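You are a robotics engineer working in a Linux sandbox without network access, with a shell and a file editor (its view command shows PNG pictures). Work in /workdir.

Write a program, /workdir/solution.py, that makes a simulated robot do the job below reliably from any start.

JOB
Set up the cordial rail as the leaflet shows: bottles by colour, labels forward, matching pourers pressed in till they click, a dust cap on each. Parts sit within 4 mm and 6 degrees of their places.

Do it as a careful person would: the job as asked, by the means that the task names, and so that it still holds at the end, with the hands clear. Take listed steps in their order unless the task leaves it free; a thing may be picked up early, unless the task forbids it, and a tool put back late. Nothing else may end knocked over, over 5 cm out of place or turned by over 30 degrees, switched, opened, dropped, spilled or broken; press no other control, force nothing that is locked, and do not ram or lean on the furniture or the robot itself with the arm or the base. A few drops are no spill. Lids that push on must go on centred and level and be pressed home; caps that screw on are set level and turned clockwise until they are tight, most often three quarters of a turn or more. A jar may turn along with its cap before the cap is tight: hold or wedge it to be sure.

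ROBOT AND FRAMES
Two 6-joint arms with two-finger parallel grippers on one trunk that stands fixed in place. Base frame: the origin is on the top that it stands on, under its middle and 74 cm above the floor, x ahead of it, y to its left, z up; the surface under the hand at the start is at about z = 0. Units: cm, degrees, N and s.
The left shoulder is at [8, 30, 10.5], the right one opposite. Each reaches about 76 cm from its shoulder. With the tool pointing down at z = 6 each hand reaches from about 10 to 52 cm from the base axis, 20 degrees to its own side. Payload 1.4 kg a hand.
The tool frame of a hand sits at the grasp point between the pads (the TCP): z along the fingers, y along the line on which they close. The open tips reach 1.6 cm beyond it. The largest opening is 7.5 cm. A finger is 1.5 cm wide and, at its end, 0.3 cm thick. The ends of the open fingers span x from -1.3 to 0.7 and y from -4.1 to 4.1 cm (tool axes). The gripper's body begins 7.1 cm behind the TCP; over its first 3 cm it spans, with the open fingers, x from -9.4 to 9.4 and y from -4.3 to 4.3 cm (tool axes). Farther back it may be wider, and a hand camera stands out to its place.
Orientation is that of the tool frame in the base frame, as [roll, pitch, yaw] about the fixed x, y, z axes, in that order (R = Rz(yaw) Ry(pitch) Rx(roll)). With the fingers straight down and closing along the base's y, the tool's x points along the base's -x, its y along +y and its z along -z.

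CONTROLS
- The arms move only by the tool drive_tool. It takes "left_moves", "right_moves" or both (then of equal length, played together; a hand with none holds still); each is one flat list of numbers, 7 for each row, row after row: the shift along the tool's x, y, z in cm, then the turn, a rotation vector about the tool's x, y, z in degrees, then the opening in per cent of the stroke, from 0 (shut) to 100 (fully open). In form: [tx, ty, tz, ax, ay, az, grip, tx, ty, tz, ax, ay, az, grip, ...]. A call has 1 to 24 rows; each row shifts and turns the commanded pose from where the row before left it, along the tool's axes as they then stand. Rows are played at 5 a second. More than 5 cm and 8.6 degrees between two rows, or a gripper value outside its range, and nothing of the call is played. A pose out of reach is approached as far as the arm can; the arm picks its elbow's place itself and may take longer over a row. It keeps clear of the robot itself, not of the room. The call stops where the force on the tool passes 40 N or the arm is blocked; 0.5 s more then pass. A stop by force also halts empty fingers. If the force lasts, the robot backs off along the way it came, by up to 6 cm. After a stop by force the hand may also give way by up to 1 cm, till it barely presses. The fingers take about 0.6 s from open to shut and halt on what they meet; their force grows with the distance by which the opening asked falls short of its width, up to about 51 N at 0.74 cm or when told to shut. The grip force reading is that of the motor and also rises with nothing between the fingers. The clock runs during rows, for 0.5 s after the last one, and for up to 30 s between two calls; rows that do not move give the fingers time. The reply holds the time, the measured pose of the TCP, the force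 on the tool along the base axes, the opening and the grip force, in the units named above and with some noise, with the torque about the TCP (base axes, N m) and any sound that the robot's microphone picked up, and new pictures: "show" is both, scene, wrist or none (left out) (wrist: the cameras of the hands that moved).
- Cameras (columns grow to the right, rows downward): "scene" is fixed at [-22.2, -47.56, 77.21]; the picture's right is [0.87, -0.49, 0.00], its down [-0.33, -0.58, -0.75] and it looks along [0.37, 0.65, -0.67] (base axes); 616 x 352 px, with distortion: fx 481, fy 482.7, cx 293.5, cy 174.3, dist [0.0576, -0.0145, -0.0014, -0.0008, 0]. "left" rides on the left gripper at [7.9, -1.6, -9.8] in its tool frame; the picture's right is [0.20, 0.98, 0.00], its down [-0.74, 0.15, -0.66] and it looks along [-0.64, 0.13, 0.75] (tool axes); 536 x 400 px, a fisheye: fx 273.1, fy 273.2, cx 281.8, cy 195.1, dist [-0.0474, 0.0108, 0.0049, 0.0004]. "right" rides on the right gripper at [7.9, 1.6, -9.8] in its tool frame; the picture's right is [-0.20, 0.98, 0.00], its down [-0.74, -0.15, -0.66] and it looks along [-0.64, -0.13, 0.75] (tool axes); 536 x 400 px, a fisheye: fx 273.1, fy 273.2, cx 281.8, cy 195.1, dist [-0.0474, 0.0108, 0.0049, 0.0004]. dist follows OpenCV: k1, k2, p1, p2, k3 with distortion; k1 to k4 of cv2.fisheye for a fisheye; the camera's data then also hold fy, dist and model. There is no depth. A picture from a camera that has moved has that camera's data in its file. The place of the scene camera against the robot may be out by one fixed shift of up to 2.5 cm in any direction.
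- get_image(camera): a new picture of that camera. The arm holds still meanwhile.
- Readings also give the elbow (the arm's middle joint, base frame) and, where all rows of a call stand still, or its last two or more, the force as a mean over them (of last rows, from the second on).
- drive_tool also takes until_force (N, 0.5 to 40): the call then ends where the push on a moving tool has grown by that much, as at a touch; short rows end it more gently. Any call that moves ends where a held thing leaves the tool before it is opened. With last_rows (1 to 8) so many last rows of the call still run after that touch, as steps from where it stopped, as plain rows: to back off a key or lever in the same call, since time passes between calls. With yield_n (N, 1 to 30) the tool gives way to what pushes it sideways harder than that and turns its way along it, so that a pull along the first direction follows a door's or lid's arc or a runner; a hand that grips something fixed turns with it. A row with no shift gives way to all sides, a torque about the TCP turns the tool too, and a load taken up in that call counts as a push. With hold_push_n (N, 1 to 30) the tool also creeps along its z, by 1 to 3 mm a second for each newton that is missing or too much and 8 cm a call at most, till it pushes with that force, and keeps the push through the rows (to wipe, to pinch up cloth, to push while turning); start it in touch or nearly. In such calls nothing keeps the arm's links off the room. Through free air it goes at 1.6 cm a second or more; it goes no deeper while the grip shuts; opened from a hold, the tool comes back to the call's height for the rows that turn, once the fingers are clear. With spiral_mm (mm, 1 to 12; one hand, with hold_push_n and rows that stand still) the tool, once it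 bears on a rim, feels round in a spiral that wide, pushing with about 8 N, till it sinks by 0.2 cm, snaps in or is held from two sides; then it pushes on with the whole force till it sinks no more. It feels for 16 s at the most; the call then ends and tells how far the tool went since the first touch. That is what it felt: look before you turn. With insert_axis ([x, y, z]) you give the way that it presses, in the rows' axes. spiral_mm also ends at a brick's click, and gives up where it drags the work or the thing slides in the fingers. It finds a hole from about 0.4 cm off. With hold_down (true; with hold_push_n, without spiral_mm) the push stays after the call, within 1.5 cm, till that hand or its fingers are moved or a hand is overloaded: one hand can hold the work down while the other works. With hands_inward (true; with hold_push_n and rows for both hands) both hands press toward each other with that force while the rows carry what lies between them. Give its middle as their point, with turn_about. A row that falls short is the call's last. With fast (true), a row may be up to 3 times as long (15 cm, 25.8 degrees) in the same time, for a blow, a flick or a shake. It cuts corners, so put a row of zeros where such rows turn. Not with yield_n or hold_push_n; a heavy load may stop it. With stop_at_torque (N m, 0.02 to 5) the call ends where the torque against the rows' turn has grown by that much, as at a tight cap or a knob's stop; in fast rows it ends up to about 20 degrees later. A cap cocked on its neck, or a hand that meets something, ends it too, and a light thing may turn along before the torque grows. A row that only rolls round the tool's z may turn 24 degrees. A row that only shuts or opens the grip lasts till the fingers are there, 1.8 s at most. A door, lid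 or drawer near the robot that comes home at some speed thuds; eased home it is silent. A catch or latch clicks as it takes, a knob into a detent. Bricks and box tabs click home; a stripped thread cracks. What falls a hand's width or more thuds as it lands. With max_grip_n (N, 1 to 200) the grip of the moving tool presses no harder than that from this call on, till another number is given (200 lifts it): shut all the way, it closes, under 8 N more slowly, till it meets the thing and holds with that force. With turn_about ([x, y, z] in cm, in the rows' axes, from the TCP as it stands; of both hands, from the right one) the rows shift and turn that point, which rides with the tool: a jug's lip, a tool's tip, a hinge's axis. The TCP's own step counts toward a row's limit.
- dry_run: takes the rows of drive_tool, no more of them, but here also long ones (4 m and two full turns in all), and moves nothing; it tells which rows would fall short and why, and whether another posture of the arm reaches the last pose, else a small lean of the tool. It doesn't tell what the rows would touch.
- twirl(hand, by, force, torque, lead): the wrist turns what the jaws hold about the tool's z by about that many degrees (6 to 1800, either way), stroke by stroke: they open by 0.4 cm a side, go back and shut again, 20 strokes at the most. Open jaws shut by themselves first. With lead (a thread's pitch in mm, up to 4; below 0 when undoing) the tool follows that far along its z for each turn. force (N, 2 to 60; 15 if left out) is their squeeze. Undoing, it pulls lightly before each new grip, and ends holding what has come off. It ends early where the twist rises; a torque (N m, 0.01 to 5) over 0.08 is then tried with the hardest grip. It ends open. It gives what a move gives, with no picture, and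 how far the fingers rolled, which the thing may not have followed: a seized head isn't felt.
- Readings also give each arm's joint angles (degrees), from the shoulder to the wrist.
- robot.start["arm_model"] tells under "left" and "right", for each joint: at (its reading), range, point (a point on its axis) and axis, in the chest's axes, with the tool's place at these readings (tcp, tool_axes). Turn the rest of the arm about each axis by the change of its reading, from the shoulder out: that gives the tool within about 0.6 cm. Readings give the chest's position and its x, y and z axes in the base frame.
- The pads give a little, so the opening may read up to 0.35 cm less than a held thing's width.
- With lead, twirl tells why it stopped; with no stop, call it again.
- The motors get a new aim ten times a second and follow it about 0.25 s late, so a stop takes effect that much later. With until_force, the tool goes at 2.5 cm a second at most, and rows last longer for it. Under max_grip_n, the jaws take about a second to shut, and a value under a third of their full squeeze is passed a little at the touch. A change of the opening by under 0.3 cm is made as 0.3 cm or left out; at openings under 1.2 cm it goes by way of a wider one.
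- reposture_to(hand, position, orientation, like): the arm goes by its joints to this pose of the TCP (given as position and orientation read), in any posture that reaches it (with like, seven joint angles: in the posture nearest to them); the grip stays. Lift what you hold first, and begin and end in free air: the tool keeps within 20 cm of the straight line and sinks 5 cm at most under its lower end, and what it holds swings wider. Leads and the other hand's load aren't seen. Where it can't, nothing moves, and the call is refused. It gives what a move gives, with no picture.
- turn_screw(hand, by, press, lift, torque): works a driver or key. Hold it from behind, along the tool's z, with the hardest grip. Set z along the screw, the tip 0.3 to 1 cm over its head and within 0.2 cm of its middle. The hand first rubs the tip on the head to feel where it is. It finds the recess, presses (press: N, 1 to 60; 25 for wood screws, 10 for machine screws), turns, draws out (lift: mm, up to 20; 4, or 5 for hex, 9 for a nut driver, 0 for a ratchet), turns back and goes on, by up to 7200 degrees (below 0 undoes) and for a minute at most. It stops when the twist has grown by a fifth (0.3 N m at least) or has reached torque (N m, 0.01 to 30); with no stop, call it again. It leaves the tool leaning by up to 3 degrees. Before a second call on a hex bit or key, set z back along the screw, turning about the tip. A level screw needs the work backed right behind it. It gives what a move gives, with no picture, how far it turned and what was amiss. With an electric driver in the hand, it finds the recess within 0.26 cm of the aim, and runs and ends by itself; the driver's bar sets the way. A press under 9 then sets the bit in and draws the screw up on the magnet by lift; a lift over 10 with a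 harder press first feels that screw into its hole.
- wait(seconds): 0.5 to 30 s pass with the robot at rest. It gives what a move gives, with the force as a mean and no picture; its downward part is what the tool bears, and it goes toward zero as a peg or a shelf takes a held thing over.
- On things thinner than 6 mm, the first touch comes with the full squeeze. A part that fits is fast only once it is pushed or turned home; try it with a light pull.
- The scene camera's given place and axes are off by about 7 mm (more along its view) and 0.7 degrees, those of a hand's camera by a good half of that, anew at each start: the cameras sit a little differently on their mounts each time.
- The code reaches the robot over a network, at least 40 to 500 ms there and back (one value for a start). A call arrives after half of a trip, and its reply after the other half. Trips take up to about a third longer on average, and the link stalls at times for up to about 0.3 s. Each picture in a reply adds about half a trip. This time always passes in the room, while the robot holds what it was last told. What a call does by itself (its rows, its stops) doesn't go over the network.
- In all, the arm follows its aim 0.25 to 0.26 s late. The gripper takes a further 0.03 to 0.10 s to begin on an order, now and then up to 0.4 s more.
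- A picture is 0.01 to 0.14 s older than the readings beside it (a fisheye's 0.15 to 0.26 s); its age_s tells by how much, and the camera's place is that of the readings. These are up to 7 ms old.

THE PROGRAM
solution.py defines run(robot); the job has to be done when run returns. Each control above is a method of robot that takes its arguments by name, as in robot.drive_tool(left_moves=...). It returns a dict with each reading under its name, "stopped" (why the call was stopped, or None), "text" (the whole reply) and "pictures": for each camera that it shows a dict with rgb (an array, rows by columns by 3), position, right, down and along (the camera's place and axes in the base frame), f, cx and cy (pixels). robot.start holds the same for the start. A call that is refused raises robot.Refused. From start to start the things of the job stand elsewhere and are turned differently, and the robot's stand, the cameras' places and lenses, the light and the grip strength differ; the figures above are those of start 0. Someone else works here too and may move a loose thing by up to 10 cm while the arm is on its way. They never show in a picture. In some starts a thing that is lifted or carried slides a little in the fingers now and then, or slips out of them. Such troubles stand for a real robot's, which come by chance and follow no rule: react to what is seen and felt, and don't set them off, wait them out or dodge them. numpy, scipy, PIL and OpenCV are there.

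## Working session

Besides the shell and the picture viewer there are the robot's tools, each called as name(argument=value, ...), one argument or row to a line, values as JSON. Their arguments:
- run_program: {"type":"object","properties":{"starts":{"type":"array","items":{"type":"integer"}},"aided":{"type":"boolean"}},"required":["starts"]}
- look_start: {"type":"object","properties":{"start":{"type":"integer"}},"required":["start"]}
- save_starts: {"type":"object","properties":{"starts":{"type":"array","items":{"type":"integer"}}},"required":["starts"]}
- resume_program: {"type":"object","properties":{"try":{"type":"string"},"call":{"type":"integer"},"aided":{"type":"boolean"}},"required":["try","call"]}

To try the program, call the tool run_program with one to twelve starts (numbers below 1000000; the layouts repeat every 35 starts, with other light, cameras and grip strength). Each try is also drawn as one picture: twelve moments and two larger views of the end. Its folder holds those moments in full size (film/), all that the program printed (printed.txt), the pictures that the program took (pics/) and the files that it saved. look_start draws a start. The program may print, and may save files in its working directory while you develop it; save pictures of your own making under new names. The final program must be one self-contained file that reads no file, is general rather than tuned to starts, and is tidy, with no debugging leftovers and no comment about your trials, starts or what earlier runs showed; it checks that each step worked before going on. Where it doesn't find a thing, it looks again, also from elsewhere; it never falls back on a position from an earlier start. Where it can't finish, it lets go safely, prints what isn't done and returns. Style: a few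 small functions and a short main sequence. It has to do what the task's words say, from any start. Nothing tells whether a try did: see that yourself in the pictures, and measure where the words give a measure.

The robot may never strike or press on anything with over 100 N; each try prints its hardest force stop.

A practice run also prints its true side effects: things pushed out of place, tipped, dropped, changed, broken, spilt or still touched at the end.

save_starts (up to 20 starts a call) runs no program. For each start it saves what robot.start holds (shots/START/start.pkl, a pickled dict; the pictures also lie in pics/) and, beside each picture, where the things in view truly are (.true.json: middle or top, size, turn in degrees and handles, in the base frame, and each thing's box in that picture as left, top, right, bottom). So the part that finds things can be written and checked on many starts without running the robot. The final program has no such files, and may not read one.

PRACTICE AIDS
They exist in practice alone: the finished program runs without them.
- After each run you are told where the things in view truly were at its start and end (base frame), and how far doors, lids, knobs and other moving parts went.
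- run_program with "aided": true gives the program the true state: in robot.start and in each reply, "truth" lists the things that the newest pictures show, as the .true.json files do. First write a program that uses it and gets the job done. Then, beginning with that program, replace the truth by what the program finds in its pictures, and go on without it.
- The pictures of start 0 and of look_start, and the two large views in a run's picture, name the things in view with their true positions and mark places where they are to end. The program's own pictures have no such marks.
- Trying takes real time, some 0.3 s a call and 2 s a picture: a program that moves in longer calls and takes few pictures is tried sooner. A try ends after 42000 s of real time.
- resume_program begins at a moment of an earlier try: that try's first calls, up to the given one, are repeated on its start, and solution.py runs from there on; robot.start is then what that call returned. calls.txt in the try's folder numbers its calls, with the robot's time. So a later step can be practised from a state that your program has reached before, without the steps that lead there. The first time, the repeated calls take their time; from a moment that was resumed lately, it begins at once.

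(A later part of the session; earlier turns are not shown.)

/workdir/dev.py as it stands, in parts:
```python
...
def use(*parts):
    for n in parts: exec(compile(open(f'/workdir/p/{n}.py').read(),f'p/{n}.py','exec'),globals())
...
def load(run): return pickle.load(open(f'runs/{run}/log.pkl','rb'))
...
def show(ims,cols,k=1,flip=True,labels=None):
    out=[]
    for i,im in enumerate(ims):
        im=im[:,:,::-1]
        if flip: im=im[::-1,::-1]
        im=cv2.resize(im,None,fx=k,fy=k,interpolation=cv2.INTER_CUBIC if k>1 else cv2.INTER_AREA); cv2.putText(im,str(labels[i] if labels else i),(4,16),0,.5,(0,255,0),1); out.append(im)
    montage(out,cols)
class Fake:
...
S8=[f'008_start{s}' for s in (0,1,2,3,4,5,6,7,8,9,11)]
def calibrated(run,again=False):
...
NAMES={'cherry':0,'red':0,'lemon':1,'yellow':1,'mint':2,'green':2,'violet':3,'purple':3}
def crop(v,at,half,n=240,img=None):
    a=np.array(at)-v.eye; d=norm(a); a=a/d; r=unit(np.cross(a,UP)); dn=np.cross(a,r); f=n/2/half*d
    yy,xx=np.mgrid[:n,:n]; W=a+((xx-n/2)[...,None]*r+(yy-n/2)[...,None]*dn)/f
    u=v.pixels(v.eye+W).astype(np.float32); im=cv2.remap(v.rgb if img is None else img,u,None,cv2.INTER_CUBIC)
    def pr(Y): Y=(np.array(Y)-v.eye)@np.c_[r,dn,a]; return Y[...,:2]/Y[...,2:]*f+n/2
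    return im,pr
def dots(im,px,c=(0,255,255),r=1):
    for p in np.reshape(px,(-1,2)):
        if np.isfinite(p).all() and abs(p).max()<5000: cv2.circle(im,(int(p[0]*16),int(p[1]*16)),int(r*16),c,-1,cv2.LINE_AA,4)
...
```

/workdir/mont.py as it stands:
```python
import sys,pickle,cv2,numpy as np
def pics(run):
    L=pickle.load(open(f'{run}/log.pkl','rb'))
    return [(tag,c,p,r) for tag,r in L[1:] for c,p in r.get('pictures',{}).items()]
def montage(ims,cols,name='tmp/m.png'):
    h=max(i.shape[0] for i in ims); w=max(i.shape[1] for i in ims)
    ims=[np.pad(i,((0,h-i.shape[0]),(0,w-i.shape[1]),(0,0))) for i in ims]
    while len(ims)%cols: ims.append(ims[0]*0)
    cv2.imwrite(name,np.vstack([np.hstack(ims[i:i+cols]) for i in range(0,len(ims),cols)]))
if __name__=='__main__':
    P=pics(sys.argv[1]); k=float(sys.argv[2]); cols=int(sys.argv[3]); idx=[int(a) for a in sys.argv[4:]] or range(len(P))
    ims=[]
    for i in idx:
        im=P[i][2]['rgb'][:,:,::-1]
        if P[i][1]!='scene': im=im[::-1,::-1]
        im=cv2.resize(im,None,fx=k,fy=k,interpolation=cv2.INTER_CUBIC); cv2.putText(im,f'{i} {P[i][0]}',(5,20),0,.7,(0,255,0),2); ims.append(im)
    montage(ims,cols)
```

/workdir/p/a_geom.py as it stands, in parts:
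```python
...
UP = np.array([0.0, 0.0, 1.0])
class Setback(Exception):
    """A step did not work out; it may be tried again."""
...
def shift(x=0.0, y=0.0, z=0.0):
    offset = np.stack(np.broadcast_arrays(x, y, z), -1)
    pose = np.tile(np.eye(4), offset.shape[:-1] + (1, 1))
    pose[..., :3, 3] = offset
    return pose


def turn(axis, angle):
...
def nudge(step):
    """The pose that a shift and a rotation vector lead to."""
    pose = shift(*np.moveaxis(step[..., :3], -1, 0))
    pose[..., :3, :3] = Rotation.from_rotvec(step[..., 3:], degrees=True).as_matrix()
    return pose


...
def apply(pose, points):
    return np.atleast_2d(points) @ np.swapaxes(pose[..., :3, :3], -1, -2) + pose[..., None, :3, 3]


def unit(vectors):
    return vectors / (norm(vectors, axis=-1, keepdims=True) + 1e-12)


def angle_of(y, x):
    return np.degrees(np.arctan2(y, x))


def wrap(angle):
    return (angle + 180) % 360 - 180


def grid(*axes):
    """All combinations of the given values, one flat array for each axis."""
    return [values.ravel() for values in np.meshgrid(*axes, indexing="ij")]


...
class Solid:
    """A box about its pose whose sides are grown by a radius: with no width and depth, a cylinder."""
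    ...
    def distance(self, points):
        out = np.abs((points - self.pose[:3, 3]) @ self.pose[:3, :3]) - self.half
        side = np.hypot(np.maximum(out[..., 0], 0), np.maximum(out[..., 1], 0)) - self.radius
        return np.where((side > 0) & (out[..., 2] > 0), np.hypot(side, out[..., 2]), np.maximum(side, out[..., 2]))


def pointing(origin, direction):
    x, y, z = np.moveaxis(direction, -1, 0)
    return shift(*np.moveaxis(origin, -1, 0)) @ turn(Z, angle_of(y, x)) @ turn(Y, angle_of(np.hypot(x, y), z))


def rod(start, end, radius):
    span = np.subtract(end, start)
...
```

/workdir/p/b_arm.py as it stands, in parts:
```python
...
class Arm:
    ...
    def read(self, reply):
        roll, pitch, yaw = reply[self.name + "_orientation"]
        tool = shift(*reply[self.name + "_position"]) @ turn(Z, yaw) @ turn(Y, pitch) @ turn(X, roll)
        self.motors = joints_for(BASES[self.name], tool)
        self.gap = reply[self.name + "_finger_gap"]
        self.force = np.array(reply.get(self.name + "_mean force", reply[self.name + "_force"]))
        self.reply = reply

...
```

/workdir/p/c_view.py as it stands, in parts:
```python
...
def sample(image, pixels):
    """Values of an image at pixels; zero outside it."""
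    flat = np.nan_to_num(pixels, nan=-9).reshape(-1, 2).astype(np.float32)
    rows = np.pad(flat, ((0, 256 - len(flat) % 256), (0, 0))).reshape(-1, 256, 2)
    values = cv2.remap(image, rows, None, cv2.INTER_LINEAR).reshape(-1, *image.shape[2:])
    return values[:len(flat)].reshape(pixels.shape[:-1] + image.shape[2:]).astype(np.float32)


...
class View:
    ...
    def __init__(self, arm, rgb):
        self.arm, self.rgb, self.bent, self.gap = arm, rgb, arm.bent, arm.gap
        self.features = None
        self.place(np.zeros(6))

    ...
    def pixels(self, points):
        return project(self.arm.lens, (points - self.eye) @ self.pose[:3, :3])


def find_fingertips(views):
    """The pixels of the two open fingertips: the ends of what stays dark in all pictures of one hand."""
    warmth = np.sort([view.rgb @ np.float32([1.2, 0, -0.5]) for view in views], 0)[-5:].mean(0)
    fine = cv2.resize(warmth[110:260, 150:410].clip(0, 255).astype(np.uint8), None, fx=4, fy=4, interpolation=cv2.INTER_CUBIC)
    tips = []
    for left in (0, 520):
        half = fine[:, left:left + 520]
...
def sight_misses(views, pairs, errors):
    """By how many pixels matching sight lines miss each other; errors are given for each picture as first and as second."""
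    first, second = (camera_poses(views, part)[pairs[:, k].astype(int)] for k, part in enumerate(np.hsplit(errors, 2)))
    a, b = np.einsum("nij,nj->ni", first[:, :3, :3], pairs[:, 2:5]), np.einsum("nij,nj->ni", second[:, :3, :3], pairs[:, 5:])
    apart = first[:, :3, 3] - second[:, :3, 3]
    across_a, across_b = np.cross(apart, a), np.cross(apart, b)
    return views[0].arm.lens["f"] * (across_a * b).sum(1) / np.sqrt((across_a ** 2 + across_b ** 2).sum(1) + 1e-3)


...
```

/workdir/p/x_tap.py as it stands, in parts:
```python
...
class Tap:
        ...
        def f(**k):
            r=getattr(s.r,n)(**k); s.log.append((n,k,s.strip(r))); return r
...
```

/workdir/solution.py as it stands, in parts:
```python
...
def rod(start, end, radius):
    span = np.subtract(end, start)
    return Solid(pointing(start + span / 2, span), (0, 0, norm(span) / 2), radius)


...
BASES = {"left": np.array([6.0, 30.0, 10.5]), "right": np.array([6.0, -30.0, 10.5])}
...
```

View /workdir/tmp/m.png

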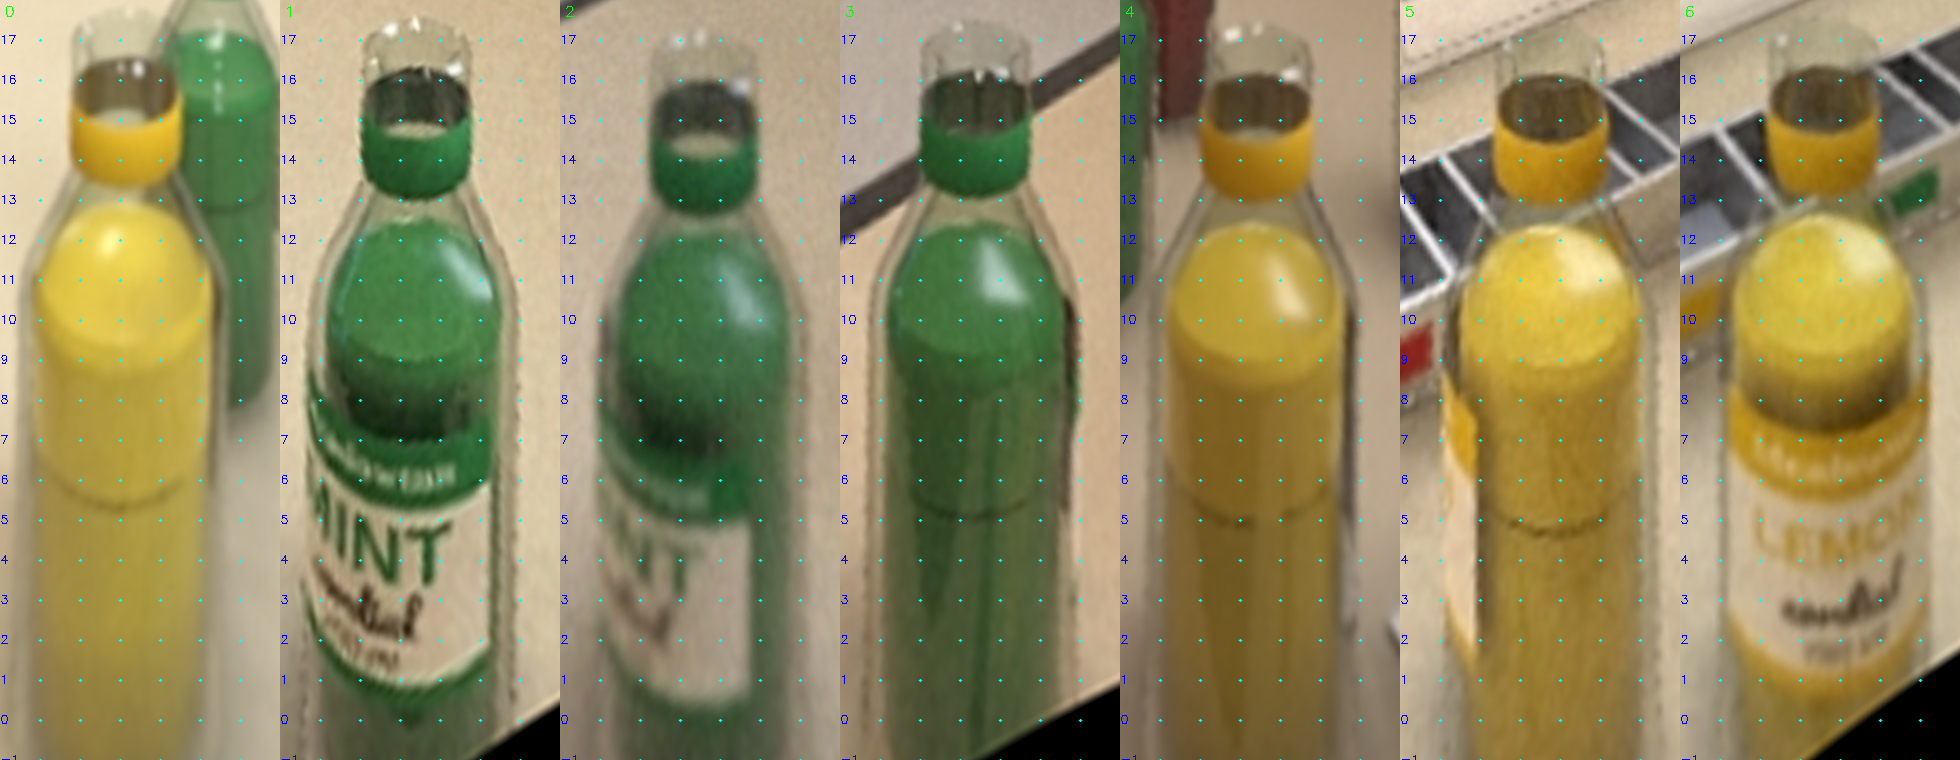

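```bash
cd /workdir && cat > p/d_see.py <<'E'


# ---------------------------------------------------------------- shapes, colours and outlines

COLOURS = ("red", "yellow", "green", "purple")
HUES = (8, -87, -157, 67)
DARK, WOOD, METAL, LIGHT, OWN = 4, 5, 6, 7, -1

# Cylinders along a thing's z, from its lower end: start, end, radius and, of what is seen, its tint.
BULK = {"bottle": ((0, 11.8, 2.6), (11.8, 13, 2.0), (13, 16.5, 1.4)),
        "pourer": ((0, 2, 0.88), (2, 3, 1.45), (3, 7.6, 0.5)),
        "cap": ((0, 5.2, 0.9),)}
LOOKS = {"bottle": ((14, 15.5, 1.36, OWN), (1, 10.4, 2.25, OWN)),
         "pourer": ((2, 3, 1.45, OWN), (0, 2, 0.83, DARK)),
         "cap": ((0, 5.2, 0.9, DARK),)}
POCKETS, POCKET_HALF, RAIL_HEIGHT = (12.75, 4.25, -4.25, -12.75), 2.9, 3.5
HOLES, BLOCK_HEIGHT, PLATE_HEIGHT = tuple(product((2.6, 8.1), (-3, 3))), 3.0, 0.8


@dataclass(eq=False)
class Thing:
    kind: str
    pose: np.ndarray
    colour: int = DARK

    @property
    def name(self):
        return self.kind if self.colour == DARK else f"{COLOURS[self.colour]} {self.kind}"

    @property
    def middle(self):
        return apply(self.pose, (0, 0, BULK[self.kind][-1][1] / 2))[0]

    @property
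    def upright(self):
        return self.pose[Z, Z] > 0.9

    def solids(self):
        return [Solid(self.pose @ shift(z=(low + high) / 2), (0, 0, (high - low) / 2), radius)
                for low, high, radius in BULK[self.kind]]


def ramp(values, zero, one):
    return np.clip((values - zero) / (one - zero), 0, 1)


def ring(radius, z=0.0, angles=np.arange(7.5, 360, 15)):
    return np.stack(np.broadcast_arrays(radius * np.cos(np.radians(angles)), radius * np.sin(np.radians(angles)), z), -1)


def table_colour(views):
    """The colour of the bare table in front of the robot, as one camera sees it."""
    points = np.stack(grid(np.arange(5.0, 35), np.arange(-25.0, 25), [0.0]), -1)
    seen = np.vstack([sample(view.rgb, view.pixels(points))[sample(view.open, view.pixels(points)) > 0] for view in views]) + 8
    unclipped = seen[seen.max(1) <= max(255, np.percentile(seen.max(1), 50))]
    return np.float32(np.median(unclipped / unclipped[:, 1:2], 0) * np.median(seen[:, 1]))


def tints(view):
    """For each pixel, from 0 to 255: how much it is of each of the colours, dark, wood, metal and light."""
    if view.tints is None:
        level = np.log((cv2.GaussianBlur(np.float32(view.rgb), (0, 0), 0.6) + 8) / view.arm.table_colour)
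        warm, blue = level[..., 0] - level[..., 1], level[..., 2] - level[..., 1]
        strength, hue = np.hypot(warm, blue), angle_of(blue, warm)
        dark, pale = ramp(level.max(-1), -0.6, -0.95), ramp(strength, 0.42, 0.3)
        maps = [ramp(strength, 0.22, 0.42) * ramp(np.abs(wrap(hue - own)), 26, 16) for own in HUES]
        maps += [dark * pale, ramp(-blue, 0.02, 0.08) * pale * (1 - dark), ramp(blue, 0.05, 0.11) * pale * (1 - dark)]
        view.tints = np.dstack([np.uint8(255 * np.dstack(maps)), view.rgb[..., 2]])
    return view.tints


def evidence(views, points, solids=()):
    """The tints at points in space, from 0 to 1, as a mean over the pictures; near and steep views count most."""
    total, weights = 0.0, 1e-7
    for view in views:
        pixels, sight = view.pixels(points), view.eye - points
        weight = view.sees(points, solids, pixels) * (np.abs(unit(sight)[..., Z]) + 0.3) ** 2 / (sight ** 2).sum(-1)
        total, weights = total + sample(tints(view), pixels) * np.float32(weight[..., None]), weights + weight
    return total / weights[..., None] / 255


def cylinder_outline(low, high, radius, eye, sleeve):
    """Points on a cylinder's outline from the eye, and directions that keep it on the left. A sleeve has no lids."""
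    facing = angle_of(eye[Y], eye[X])
    half = np.degrees(np.arccos(min(1, radius / norm(eye[:2]))))
    angles = np.arange(-172.5, 180, 15)
    near, heights = np.abs(angles) < half, np.arange(low + 0.2, high - 0.1, max(0.3, (high - low) / 14))
    points, ways = [], []
    for z, side in ((low, -1), (high, 1)):
        rim = near != (side * (eye[Z] - z) > 0 and not sleeve)
        points += [ring(radius, z, facing + angles[rim]), ring(radius, heights, facing + side * half)]
        ways += [ring(np.where(near[rim], -side, side), 0, facing + angles[rim] + 90), np.tile(side * UP, (len(heights), 1))]
    return np.vstack(points), np.vstack(ways)


def frame_outline(half, z):
    """Points round a level square, and directions that keep it on the left."""
    sides = turn(Z, np.arange(0, 360, 90))
    return (np.vstack(apply(sides, [(half, y, z) for y in np.linspace(-2.2, 2.2, 5)])), np.repeat(sides[:, :3, Y], 5, 0))


def outline(thing, eye):
    """Points on the edges of a thing in its own frame, the edges' directions and the tint on their left."""
    if thing.kind == "rail":
        (inner, ways), (outer, _) = frame_outline(POCKET_HALF, RAIL_HEIGHT), frame_outline(POCKET_HALF + 0.3, RAIL_HEIGHT)
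        parts = [(points + (0, y, 0), way, LIGHT) for y in POCKETS for points, way in ((inner, -ways), (outer, ways))]
    elif thing.kind == "holder":
        parts = [(ring(0.97, BLOCK_HEIGHT) + (x, y, 0), np.cross(ring(1), UP), LIGHT) for x, y in HOLES]
    else:
        eye = apply(inv(thing.pose), eye)[0]
        parts = [(*cylinder_outline(low, high, radius, eye, low > 12), thing.colour if tint == OWN else tint)
                 for low, high, radius, tint in LOOKS[thing.kind]]
    points, ways, tint = zip(*parts)
    return np.vstack(points), np.vstack(ways), np.repeat(tint, [len(part) for part in points])


def edges(thing, view, solids, reach):
    """Seeks a thing's edges within a reach in cm: its points, their normals, the pixels found and the share found."""
    points, ways, tint = outline(thing, view.eye)
    places = apply(thing.pose, points)
    pixels = view.pixels(places)
    normals = unit(view.pixels(apply(thing.pose, points + 0.01 * ways)) - pixels) @ [[0, 1], [-1, 0]]
    span = np.ceil(np.clip(reach * view.arm.lens["f"] / norm(places.mean(0) - view.eye), 2, 25))
    steps = np.arange(-span - 2, span + 2.1, 0.5)
    lines = pixels[:, None] + steps[:, None] * normals[:, None]
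    visible = view.sees(places, solids, pixels) & (sample(view.open, pixels + 2 * normals) > 0)
    own = sample(tints(view), lines)[np.arange(len(points)), :, tint] / np.where(tint == LIGHT, 60, 255)[:, None]
    rgb = sample(view.rgb, lines)
    drop = (own[:, :-8] - own[:, 8:]).clip(0, 1)
    score = drop * norm(rgb[:, 3:-5] - rgb[:, 5:-3], axis=-1)
    best = (score * (1 - 0.4 * (steps[4:-4] / span) ** 2)).argmax(1)
    peak = score ** 3 * (np.abs(np.arange(score.shape[1]) - best[:, None]) <= 2) + 1e-9
    offset = peak @ steps[4:-4] / peak.sum(1)
    found = visible & (drop[np.arange(len(best)), best] > 0.35) & (np.abs(offset) < span - 0.4)
    return points[found], normals[found], (pixels + offset[:, None] * normals)[found], visible.sum()


def fit(thing, views, spread, solids=(), frame=None, reaches=(0.8, 0.4, 0.2, 0.12)):
    """Moves a thing onto its edges in the pictures, the last of which counts as exact; tells what share was found.

    The spread is how far it may well shift and turn along the axes of a frame, by default the world's at its middle.
    """
    start = thing.pose
    frame = shift(*thing.middle) if frame is None else frame
    values = np.zeros(6 + 2 * len(views))
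    slack = np.r_[np.full(len(views) - 1, 1.2), 0.2][:, None]

    def residuals(values):
        thing.pose = frame @ nudge(values[:6] * spread) @ inv(frame) @ start
        miss = np.concatenate([((view.pixels(apply(thing.pose, points)) + slip - pixels) * normals).sum(1)
                               for view, slip, (points, normals, pixels, _) in zip(views, values[6:].reshape(-1, 2) * slack, found)])
        miss /= 0.4 + 4 * reach
        return np.r_[1.5 * miss / (1 + miss ** 2) ** 0.35, values]

    for reach in reaches:
        found = [edges(thing, view, solids, reach) for view in views]
        values = least_squares(residuals, values, max_nfev=8, ftol=1e-3).x
        residuals(values)
    return sum(len(part[0]) for part in found) / (sum(part[3] for part in found) + 8)
E
python3 - <<'E'
s=open('/workdir/p/c_view.py').read()
s=s.replace("self.features = None","self.features = self.tints = None")
s=s.replace('''@ self.pose[:3, :3])

''','''@ self.pose[:3, :3])

    def sees(self, points, solids=(), pixels=None):
        seen = sample(self.open, self.pixels(points) if pixels is None else pixels) > 0
        for solid in solids:
            seen &= ~solid.hides(points, self.eye)
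        return seen

''',1)
s=s.replace("values = cv2.remap(image, rows, None, cv2.INTER_LINEAR).reshape","values = cv2.remap(image, rows, None, cv2.INTER_LINEAR).reshape")
open('/workdir/p/c_view.py','w').write(s)
s=open('/workdir/p/a_geom.py').read()
s=s.replace('''out[..., 2]))

''','''out[..., 2]))

    def hides(self, points, eye):
        """Whether it stands, taken as a box, between points and an eye."""
        start, way = (points - self.pose[:3, 3]) @ self.pose[:3, :3], (eye - points) @ self.pose[:3, :3] + 1e-9
        half = (self.half + np.array([0.9, 0.9, 0]) * self.radius) * np.sign(way)
        return ((-half - start) / way).max(-1).clip(0.01) < ((half - start) / way).min(-1).clip(None, 1)

''',1)
open('/workdir/p/a_geom.py','w').write(s)
E
cat > p/e_find.py <<'E'


# ---------------------------------------------------------------- finding things

CELL = 0.4
FLAT, LYING = np.array([1.5, 1.5, 0.15, 0.3, 0.3, 5]), np.array([1.5, 1.5, 0.2, 4, 4, 15])


class Plan:
    """What the pictures show on level planes over a part of the table."""

    def __init__(self, views, middle=(32.0, 0.0), reach=(60, 88)):
        self.views, self.layers = views, {}
        self.cells = np.stack(np.meshgrid(*(np.arange(m - r, m + r, CELL) for m, r in zip(middle, reach)), [0.0], indexing="ij"), -1)[:, :, 0]

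    def layer(self, z):
        if z not in self.layers:
            self.layers[z] = evidence(self.views, self.cells + z * UP).astype(np.float32)
        return self.layers[z]

    def match(self, pattern, yaw):
        """How well a pattern suits each cell; it lists weights, tints and sets of points at one height."""
        score = 0
        for weight, tint, points in pattern:
            cells = np.round(apply(turn(Z, yaw), points)[:, :2] / CELL).astype(int)
            size = np.abs(cells).max()
            kernel = np.zeros((2 * size + 1,) * 2, np.float32)
            np.add.at(kernel, tuple(cells.T + size), weight / len(cells))
            score = score + cv2.filter2D(self.layer(points[0][Z])[..., tint], -1, kernel)
        return score

    def places(self, pattern, count, yaws=(0,)):
        """The poses on the table that suit a pattern best."""
        scores = np.array([self.match(pattern, yaw) for yaw in yaws])
        best = scores.max(0)
        peaks = np.argwhere((best == cv2.dilate(best, np.ones((7, 7)))) & (best > 0.08))
        peaks = sorted(map(tuple, peaks), key=lambda cell: -best[cell])[:count]
        return [shift(*self.cells[cell]) @ turn(Z, yaws[scores[(slice(None), *cell)].argmax()]) for cell in peaks]


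def patch(xs, ys, z):
    return np.stack(grid(xs, ys, [z]), -1)


def nearest_views(views, point, solids=(), count=5):
    """The pictures that show a point from nearest, the nearest last."""
    showing = [view for view in views if view.sees(point, solids)]
    return sorted(showing, key=lambda view: -norm(view.eye - point))[-count:]


def best_fitting(kind, poses, views, spread):
    rated = []
    for thing in (Thing(kind, pose) for pose in poses):
        if near := nearest_views(views, thing.pose[:3, 3], count=7):
            rated.append((fit(thing, near, spread, frame=thing.pose), thing))
    if not rated:
        raise Setback(f"the {kind} was not found")
    if DEBUG: print(kind, [round(r[0],2) for r in rated])
    return max(rated, key=lambda pair: pair[0])[1]


def find_rail(plan):
    """The rail, with its x pointing away from the robot."""
    along = np.arange(-15.5, 16, 0.5)
    pattern = [(1, METAL, patch(np.arange(-2.5, 3, 0.5), along, 3.5)), (-0.7, METAL, patch((-5, -4.2, 4.2, 5), along, 3.5)),
               (-0.3, METAL, patch(np.arange(-3, 3.1, 0.5), (-20, -19, 19, 20), 3.5))]
    pose = plan.places(pattern, 1, np.arange(-90, 90, 2))[0]
    return best_fitting("rail", pose @ shift(y=np.arange(-3, 3.1, 1)), plan.views, (1, 1, 0.5, 0.01, 0.01, 3))


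def find_holder(plan):
    """The holder, with its x pointing from the plate to the block."""
    holes, around = (np.vstack([ring(radius, 3.0) + (x, y, 0) for x, y in HOLES]) for radius in (0.5, 2.2))
    pattern = [(-1.5, LIGHT, holes), (1.5, LIGHT, around), (0.3, WOOD, around),
               (0.3, WOOD, patch(np.arange(-10.0, -2), np.arange(-5.0, 6), 0.9)), (-0.6, WOOD, patch(np.arange(-11.0, 12), (-8, 8), 0.9))]
    return best_fitting("holder", plan.places(pattern, 1, np.arange(0, 360, 4)), plan.views, FLAT)


def spots(views, pairs):
    """The points in space where matching sight lines meet."""
    first, second = (np.array([view.pose for view in views])[pairs[:, k].astype(int)] for k in (0, 1))
    a, b = np.einsum("nij,nj->ni", first[:, :3, :3], pairs[:, 2:5]), np.einsum("nij,nj->ni", second[:, :3, :3], pairs[:, 5:])
    apart, normal = second[:, :3, 3] - first[:, :3, 3], np.cross(a, b)
    depth = (np.cross(apart, b) * normal).sum(1) / ((normal ** 2).sum(1) + 1e-9)
    sure = (depth > 5) & (norm(normal, axis=1) > 0.15) & (np.abs((apart * unit(normal)).sum(1)) < 0.2)
    return (first[:, :3, 3] + depth[:, None] * a)[sure]


def find_leaflet(rail, points):
    """The middle of the leaflet's front edge: its print lies on a plane that leans back, somewhere behind the rail."""
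    points = points[(points[:, Z] > 1) & (points[:, Z] < 27) & (norm(apply(inv(rail.pose), points)[:, :2] - (22, 0), axis=1) < 40)]
    back, yaw = grid(np.arange(6, 30, 0.4), np.arange(-24, 25))
    poses = rail.pose @ shift(back) @ turn(Z, yaw)
    local = apply(inv(poses), points[::len(points) // 600 + 1])
    on_face = np.abs(local[..., X] - 0.6 * local[..., Z]) < 0.7
    best = on_face.sum(1).argmax()
    if DEBUG: print('leaf', on_face[best].sum(), on_face.shape[1], np.percentile(local[best, on_face[best], Y], (0,1,99,100)))
    return Thing("leaflet", poses[best] @ shift(y=np.percentile(local[best, on_face[best], Y], (1, 99)).mean()))
E
cat > tmp/a.py <<'E'
exec(open('dev.py').read()); use('b_arm','c_view','d_see','e_find'); DEBUG=1
M=[]
def xyz(T): return np.r_[T[:3,3],angle_of(T[1,0],T[0,0])]
for run in S8:
    arms,V,T=calibrated(run); t=time.time()
    for a in arms: a.table_colour=table_colour([v for v in V if v.arm is a])
    plan=Plan(V); rail=find_rail(plan); hold=find_holder(plan); P=pickle.load(open(f'runs/{run}/cal.pkl','rb'))[0]; lf=find_leaflet(rail,spots(V,P))
    H,L=[[shift(*t['centre'][:2])@turn(Z,t['yaw']+90) for t in T if n in t['name']][0] for n in('holder','leaflet')]
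    print(run,round(time.time()-t),xyz(rail.pose),'H',xyz(inv(H)@hold.pose),'L',xyz(inv(L)@lf.pose))
    for th in rail,hold:
        v=nearest_views(V,th.pose[:3,3])[-1]; im,pr=crop(v,th.pose[:3,3],15,300); dots(im,pr(apply(th.pose,outline(th,v.eye)[0])),r=.6); M.append(im)
show(M,6,1,False)
E
OMP_NUM_THREADS=1 python3 tmp/a.py 2>&1 | sed 's/np.float64//g'
```

```text
rail [(0.48), (0.48), (0.48), (0.66), (0.68), (0.56), (0.54)]
holder [(0.69)]
leaf 567 588 [-25.91 -25.14  13.98  14.86]
008_start0 9 [20.7  24.87 -0.19  0.28] H [-0.4  -0.2  -0.19 -0.02] L [-10.43   0.16  -0.19  -0.72]
rail [(0.39), (0.44), (0.44), (0.4), (0.59), (0.69), (0.46)]
holder [(0.79)]
leaf 515 535 [-23.93 -22.69  15.89  16.82]
008_start1 9 [31.08 25.04 -0.27  0.15] H [-0.19 -0.11  0.07  0.63] L [-10.32   0.28  -0.27   0.15]
rail [(0.41), (0.51), (0.41), (0.58), (0.66), (0.4), (0.51)]
holder [(0.73)]
leaf 518 562 [-28.05 -26.8   11.96  12.8 ]
008_start2 9 [35.96  4.84 -0.23  0.01] H [-0.17 -0.02  0.07  0.48] L [-10.48   0.08  -0.24   1.01]
rail [(0.45), (0.43), (0.39), (0.47), (0.47), (0.44), (0.41)]
holder [(0.81)]
leaf 443 511 [-13.2  -12.9   26.38  27.16]
008_start3 10 [ 43.09  13.27  -0.77 -44.45] H [-0.21  0.05  0.02  0.46] L [-10.62   0.64  -0.77  -0.45]
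rail [(0.5), (0.5), (0.65), (0.65), (0.53), (0.51), (0.5)]
holder [(0.76)]
leaf 451 468 [-31.85 -21.86  17.54  18.44]
008_start4 9 [36.02 -4.84 -0.12  0.12] H [-0.19 -0.12 -0.03 -0.28] L [-10.47  -0.52  -0.12   1.12]
rail [(0.35), (0.47), (0.47), (0.49), (0.58), (0.61), (0.46)]
holder [(0.78)]
leaf 538 592 [-25.94 -17.2   21.78  22.19]
008_start5 9 [ 43.12  13.42  -0.38 -44.46] H [-0.02 -0.    0.06  0.1 ] L [-10.45   0.81  -0.38  -0.46]
rail [(0.36), (0.46), (0.44), (0.6), (0.61), (0.46), (0.48)]
holder [(0.65)]
leaf 458 497 [-13.07 -10.98  28.96  29.14]
008_start6 9 [36.17  4.68 -0.46 -0.12] H [-0.45  0.28  0.01 -2.71] L [-10.32   0.44  -0.46  -0.12]
rail [(0.54), (0.48), (0.44), (0.55), (0.61), (0.5), (0.51)]
holder [(0.99)]
leaf 422 454 [-23.35 -22.54  16.86  17.57]
008_start7 9 [31.12  0.14 -0.37  0.2 ] H [-0.16  0.03  0.07  0.15] L [-10.38   0.18  -0.37   0.2 ]
rail [(0.39), (0.48), (0.5), (0.59), (0.59), (0.41), (0.42)]
holder [(0.75)]
leaf 559 595 [-20.13 -19.05  20.42  20.99]
008_start8 9 [36.15  4.8  -0.27  0.09] H [-0.29 -0.09 -0.03 -0.25] L [-10.36   0.63  -0.27   0.09]
rail [(0.32), (0.48), (0.49), (0.36), (0.64), (0.64), (0.49)]
holder [(0.71)]
leaf 308 345 [-11.86 -11.21  26.58  28.88]
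008_start9 9 [ 39.84   9.91  -0.41 -44.95] H [-0.4  -0.18 -0.02  0.67] L [-10.1   -0.12  -0.41  -0.95]
rail [(0.41), (0.43), (0.38), (0.53), (0.53), (0.43), (0.44)]
holder [(0.63)]
leaf 329 363 [-17.21 -16.98  22.54  23.07]
008_start11 9 [ 43.18  13.3   -0.84 -44.71] H [-0.28 -0.14  0.11  0.59] L [-10.3    0.63  -0.84  -0.71]
```

View /workdir/tmp/m.png

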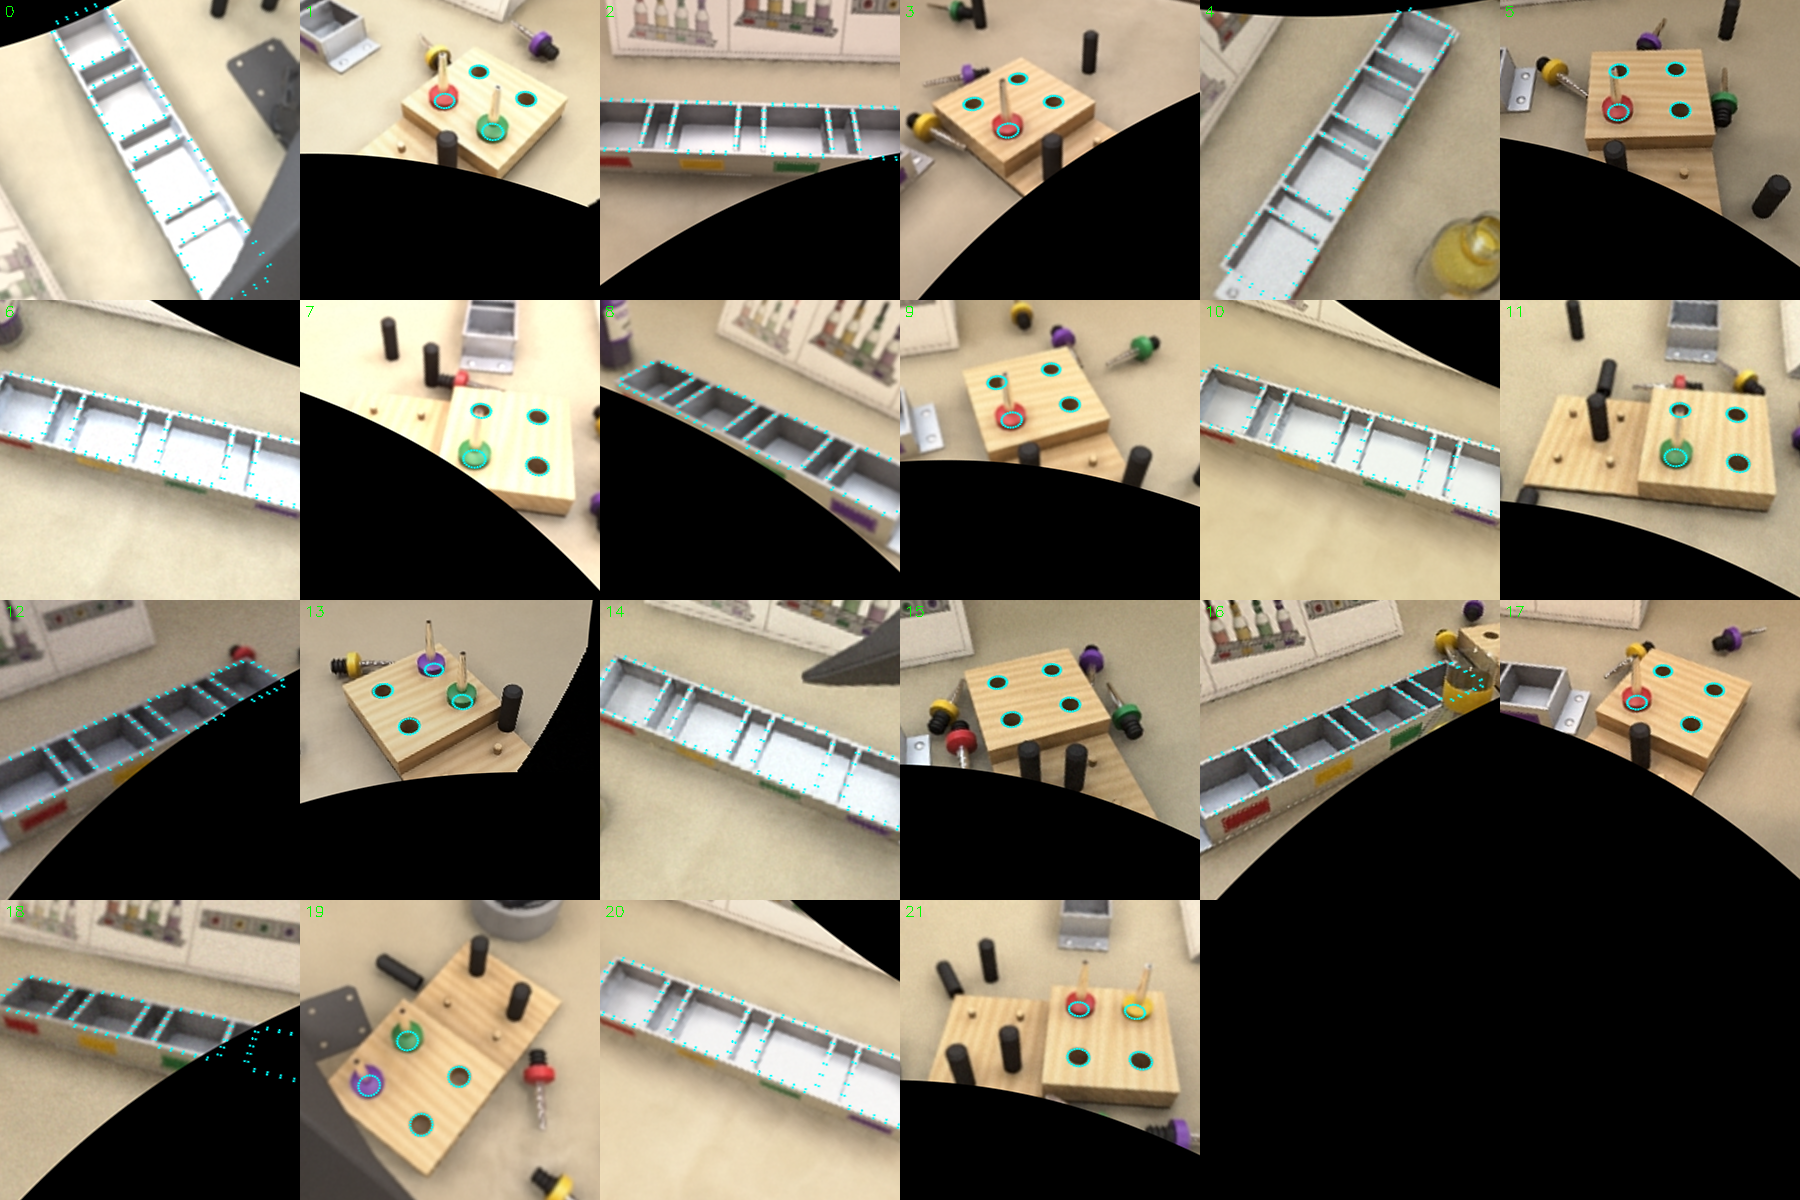

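```bash
cd /workdir && sed -i 's/product((2.6, 8.1)/product((2.5, 8.0)/' p/d_see.py && cat >> p/e_find.py <<'E'


def fixture_solids(thing):
    boxes = {"rail": [(shift(z=1.75), (3.2, 15.95, 1.75)), (shift(z=0.25), (3.2, 18.2, 0.25))],
             "holder": [(shift(5.25, 0, 1.5), (5.75, 6, 1.5)), (shift(z=0.4), (11, 6, 0.4))],
             "leaflet": [(turn(Y, 31) @ shift(2, 0, 15.5), (2.3, 22, 16)), (shift(15, 0, 8), (6, 22, 8))]}
    return [Solid(thing.pose @ pose, half) for pose, half in boxes[thing.kind]]


def robot_solids():
    mast = [rod((0, 0, 0), (0, 0, 5), 4.8), rod((0, 0, 0), (0, 0, 13), 3.8), rod((0.5, 0, 11), (-15.8, 0, 56), 3)]
    return mast + [solid for x, y, _ in BASES.values()
                   for solid in (Solid(shift(x, y, 0.3), (3.8, 10.2, 0.6)), rod((x, y, 0), (x, y, 14), 4.5))]


def likeness(thing, views, solids):
    """How well the pictures show a thing's tints just inside its outline and not just outside: 1 at best."""
    scores = []
    for view in views:
        points, ways, tint = outline(thing, view.eye)
        places = apply(thing.pose, points)
        outward = unit(np.cross(ways @ thing.pose[:3, :3].T, view.eye - places))
        inside, outside = (sample(tints(view), view.pixels(places + step * outward))[np.arange(len(tint)), tint] / 255 for step in (-0.35, 0.4))
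        scores.append((inside * (1 - outside))[view.sees(places, solids)])
    scores = np.concatenate(scores)
    return scores.sum() / (len(scores) + 15)


def guesses(plan, kind, colour):
    """Poses in which a thing of this kind may be resting."""
    def blob(z, inner, outer, weight=1.0):
        return [(weight, colour, ring(inner, z)), (-weight, colour, ring(outer, z))]

    def rod_at(z, xs, half, tint):
        return [(1, tint, patch(xs, (-half / 2, 0, half / 2), z)), (-1, tint, patch(xs, (-half - 0.8, half + 0.8), z))]

    if kind == "bottle":
        return plan.places(blob(3.5, 1, 4) + blob(9.5, 1, 4) + blob(14.4, 0.6, 3), 4)
    if kind == "pourer":
        lying = blob(1.5, 0.4, 2.4, 2) + rod_at(1.5, (-2, -1.6, -1.2), 0.8, DARK)
        return ([pose @ shift(z=1.0) for pose in plan.places(blob(3.5, 0.9, 2.4), 2)]
                + [pose @ turn(Z, yaw) @ shift(-2.5, 0, 1.45) @ turn(Y, 90)
                   for pose in plan.places(lying, 3, np.arange(0, 360, 10)) for yaw in (-25, 0, 25)])
    lying = rod_at(0.9, np.arange(-2.0, 2.1, 0.4), 0.9, DARK) + [(-0.4, DARK, patch((-3.6, 3.6), (0,), 0.9))]
    return (plan.places(blob(1.5, 0.3, 1.8) + blob(3.0, 0.3, 1.8) + blob(4.7, 0.3, 1.8), 12)
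            + [pose @ shift(-2.6, 0, 0.9) @ turn(Y, 90) for pose in plan.places(lying, 8, np.arange(0, 180, 10))])


def rested(thing, fixtures):
    """The thing, raised onto the holder if it is over it."""
    x, y, _ = apply(inv(fixtures["holder"].pose), thing.middle)[0]
    if abs(x) < 11 and abs(y) < 6 and not (thing.kind == "pourer" and thing.upright):
        thing.pose = shift(z=BLOCK_HEIGHT if x > -0.5 else PLATE_HEIGHT) @ thing.pose
    return thing


def overlaps(thing, solids):
    axis = apply(thing.pose, np.outer(np.linspace(0.3, 0.8, 4) * BULK[thing.kind][-1][1], UP))
    return any(solid.distance(axis).min() < (0.4 if thing.kind == "cap" else 0) for solid in solids)


def find_things(plan, kind, colour, count, fixtures, solids):
    """Up to so many things of a kind and colour that stand clear of the known solids, the surest first."""
    rated = []
    for pose in guesses(plan, kind, colour):
        thing = rested(Thing(kind, pose, colour), fixtures)
        if views := nearest_views(plan.views, thing.middle, solids, 6):
            fit(thing, views, FLAT if thing.upright else LYING, solids)
            rated.append((likeness(thing, views, solids), thing))
    found = []
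    for score, thing in sorted(rated, key=lambda pair: -pair[0]):
        if score > 0.2 and not overlaps(thing, solids + [solid for other in found for solid in other.solids()]):
            found.append(thing); thing.score = score
    return found[:count]
E
cat >> dev.py <<'E'
def xyz(T): return np.r_[T[:3,3],angle_of(T[1,0],T[0,0])]
def true_things(T):
    out=[]
    for t in T:
        w=t['name'].split(); k=w[-1]
        if k in BULK:
            th=Thing(k,shift(*t['centre'])@turn(Z,t['yaw'])@turn(Y,t['tilt'] if t['tilt']>30 else 0)@shift(z=-BULK[k][-1][1]/2),NAMES.get(w[0],DARK)); th.t=t; out.append(th)
    return out
def versus(th,TT):
    u=min([u for u in TT if u.name==th.name],key=lambda u:norm(u.middle-th.middle)); c=u.pose[:3,2]@th.pose[:3,2]
    return u,th.middle-u.middle,np.degrees(np.arccos(np.clip(abs(c) if th.kind=='cap' else c,-1,1)))
E
cat > tmp/det.py <<'E'
exec(open('dev.py').read()); use('b_arm','c_view','d_see','e_find'); DEBUG=0
for run in S8[int(sys.argv[1])::2]:
    arms,V,T=calibrated(run); t=time.time(); TT=true_things(T)
    for a in arms: a.table_colour=table_colour([v for v in V if v.arm is a])
    plan=Plan(V); rail=find_rail(plan); hold=find_holder(plan); P=pickle.load(open(f'runs/{run}/cal.pkl','rb'))[0]; lf=find_leaflet(rail,spots(V,P))
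    F={f.kind:f for f in (rail,hold,lf)}; S=robot_solids()+[s for f in F.values() for s in fixture_solids(f)]; out=''; E=[]
    for k,c,n in [('bottle',c,1) for c in range(4)]+[('pourer',c,1) for c in range(4)]+[('cap',DARK,4)]:
        R=find_things(plan,k,c,n+1,F,S)
        for th in R[:n]:
            S+=th.solids(); u,d,a=versus(th,TT); E.append(d); out+=f' {k[0]}{th.score:.2f}/{norm(d):.1f}'+(f'/{a:.0f}' if a>1 else '')
        out+=f'[{R[n].score:.2f}]' if len(R)>n else '' if len(R)==n else ' MISSING'
    print(run,round(time.time()-t),out,np.median(E,0))
E
export OMP_NUM_THREADS=1; python3 tmp/det.py 0 & python3 tmp/det.py 1; wait
```

```text
008_start1 24  b0.36/0.2 b0.60/0.2 b0.40/0.3 b0.40/0.3 p0.54/0.2[0.38] p0.56/0.1/90[0.36] p0.66/0.4/5[0.41] p0.77/0.2[0.53] c0.83/0.2 c0.81/0.3 c0.81/0.2 c0.79/0.2[0.52] [-0.14 -0.03  0.01]
008_start3 23  b0.38/0.9 b0.59/0.5 b0.41/0.8 b0.40/0.8/1 p0.60/0.4/3 p0.56/0.4[0.33] p0.42/0.3 p0.68/0.2/3[0.45] c0.79/0.3 c0.74/0.2 c0.68/0.3 c0.65/0.2[0.59] [-0.22 -0.01 -0.03]
008_start5 23  b0.50/1.0 b0.70/0.6 b0.50/0.7/1 b0.45/0.7/1 p0.55/0.2/4[0.28] p0.69/0.3[0.42] p0.45/0.2 p0.77/0.1/2[0.49] c0.85/0.2 c0.75/0.2 c0.71/0.3/88 c0.68/0.5/90[0.52] [-0.2  -0.05 -0.13]
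008_start7 23  b0.47/0.3 b0.59/0.3 b0.35/0.2 b0.44/0.4 p0.67/0.1/4[0.29] p0.81/0.0/3[0.42] p0.76/0.2[0.37] p0.53/0.2/77[0.24] c0.87/0.1 c0.85/0.1 c0.84/0.3 c0.82/0.1[0.49] [-0.05  0.   -0.08]
008_start9 24  b0.39/0.7 b0.57/0.4 b0.35/0.2 b0.37/0.4/1 p0.75/0.3/2[0.31] p0.73/0.3/4[0.59] p0.33/0.4[0.26] p0.48/0.5[0.26] c0.78/0.3 c0.73/0.5 c0.67/0.7/89 c0.62/33.0/13[0.60] [-0.26  0.1  -0.09]
008_start0 23  b0.40/0.2 b0.60/0.5 b0.44/0.6/1 b0.40/0.3 p0.53/0.3 p0.68/0.4/2 p0.50/0.3[0.39] p0.80/0.3/2 c0.83/0.1 c0.82/0.4 c0.82/0.4 c0.57/0.5[0.56] [-0.3  -0.05 -0.06]
008_start2 23  b0.42/0.2 b0.54/0.1 b0.33/0.1 b0.41/0.1 p0.57/0.1[0.39] p0.57/0.2/2[0.21] p0.75/0.2/1[0.52] p0.84/0.1/9[0.45] c0.94/0.4 c0.84/0.2 c0.82/0.1 c0.75/0.1[0.52] [-0.02 -0.04 -0.1 ]
008_start4 24  b0.47/0.3 b0.54/0.2 b0.41/0.2 b0.43/0.3 p0.56/0.2 p0.81/0.4/3[0.54] p0.58/0.5/5 p0.48/0.2/7[0.22] c0.77/0.3 c0.73/0.3 c0.72/0.2 c0.67/0.8[0.56] [-0.17 -0.13 -0.12]
008_start6 26  b0.38/0.4 b0.59/0.2 b0.37/0.3 b0.37/0.4 p0.50/0.2/4[0.35] p0.70/0.3[0.22] p0.54/0.2[0.36] p0.58/0.2[0.36] c0.90/0.2 c0.85/0.1 c0.75/0.4 c0.74/0.2/89[0.60] [-0.09 -0.02 -0.17]
008_start8 24  b0.53/0.5 b0.56/0.2 b0.34/0.2/1 b0.45/0.4 p0.56/0.2[0.23] p0.63/0.6/4[0.48] p0.80/0.3/3[0.53] p0.81/0.5/2[0.43] c0.83/0.1 c0.80/0.2 c0.76/0.2 c0.72/0.3/88[0.62] [-0.16  0.02 -0.18]
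008_start11 22  b0.39/1.2[0.21] b0.66/0.5/1 b0.35/0.8 b0.40/0.8 p0.53/0.2[0.20] p0.61/0.1[0.30] p0.66/0.4/71[0.32] p0.53/0.2/4[0.21] c0.84/0.2 c0.83/0.2 c0.79/0.2 c0.72/0.4/90[0.57] [-0.13  0.01  0.05]
```

```bash
cd /workdir && cat >> dev.py <<'E'
def draw(th,v,half=6,n=200,txt=''):
    im,pr=crop(v,th.middle if th.kind in BULK else th.pose[:3,3],half,n); dots(im,pr(apply(th.pose,outline(th,v.eye)[0])),r=.5); cv2.putText(im,txt,(4,n-6),0,.45,(255,0,0),1); return im
E
cat > tmp/det2.py <<'E'
exec(open('dev.py').read()); use('b_arm','c_view','d_see','e_find'); DEBUG=0
M=[]
for run in [f'008_start{s}' for s in (0,1,6,9)]:
    arms,V,T=calibrated(run); t=time.time(); TT=true_things(T)
    for a in arms: a.table_colour=table_colour([v for v in V if v.arm is a])
    plan=Plan(V); rail=find_rail(plan); hold=find_holder(plan); P=pickle.load(open(f'runs/{run}/cal.pkl','rb'))[0]; lf=find_leaflet(rail,spots(V,P))
    F={f.kind:f for f in (rail,hold,lf)}; S=robot_solids()+[s for f in F.values() for s in fixture_solids(f)]; out=''; E=[]
    for k,c,n in [('bottle',c,1) for c in range(4)]+[('pourer',c,1) for c in range(4)]+[('cap',DARK,6)]:
        R=find_things(plan,k,c,n,F,S)
        for th in R[:n]:
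            u,d,a=versus(th,TT)
            if norm(d)>1.5 or a>20 or (k=='cap' and th.score<.6):
                print(run,th.name,th.middle,th.score,u.t['yaw'],u.t['tilt']); vs=nearest_views(V,th.middle,S,6); M+=[draw(th,v,txt=f'{run[9:]} {th.score:.2f}') for v in (vs[-1],vs[len(vs)//2],vs[0])]
            S+=th.solids()
show(M,9,1,False)
E
python3 tmp/det2.py
```

```text
008_start0 cap [ 14.91 -11.42   3.08] 0.57482785 71.0 0
008_start0 cap [ -5.98 -38.6    0.79] 0.56402767 -91.0 0
008_start0 cap [ 39.8  -38.69   0.9 ] 0.48693052 71.0 0
008_start1 yellow pourer [29.    4.67  1.43] 0.5589679 85.0 90
008_start1 cap [ 11.88 -39.14   0.91] 0.5216255 -104.0 0
008_start1 cap [ 30.73 -38.62   0.8 ] 0.49041915 -23.0 0
008_start6 cap [ 21.23 -40.76   0.78] 0.74239266 19.0 89
008_start6 cap [  7.45 -58.8    0.37] 0.596712 19.0 89
008_start6 cap [ 27.05 -58.75   0.5 ] 0.58624774 19.0 89
008_start9 cap [  2.98 -15.11   0.65] 0.66576624 -58.0 89
008_start9 cap [  6.95 -48.16   0.95] 0.6151413 -58.0 89
008_start9 cap [ 13.25 -54.47   0.91] 0.59963953 -58.0 89
008_start9 cap [12.6  -6.05  3.6 ] 0.5986881 179.0 0
```

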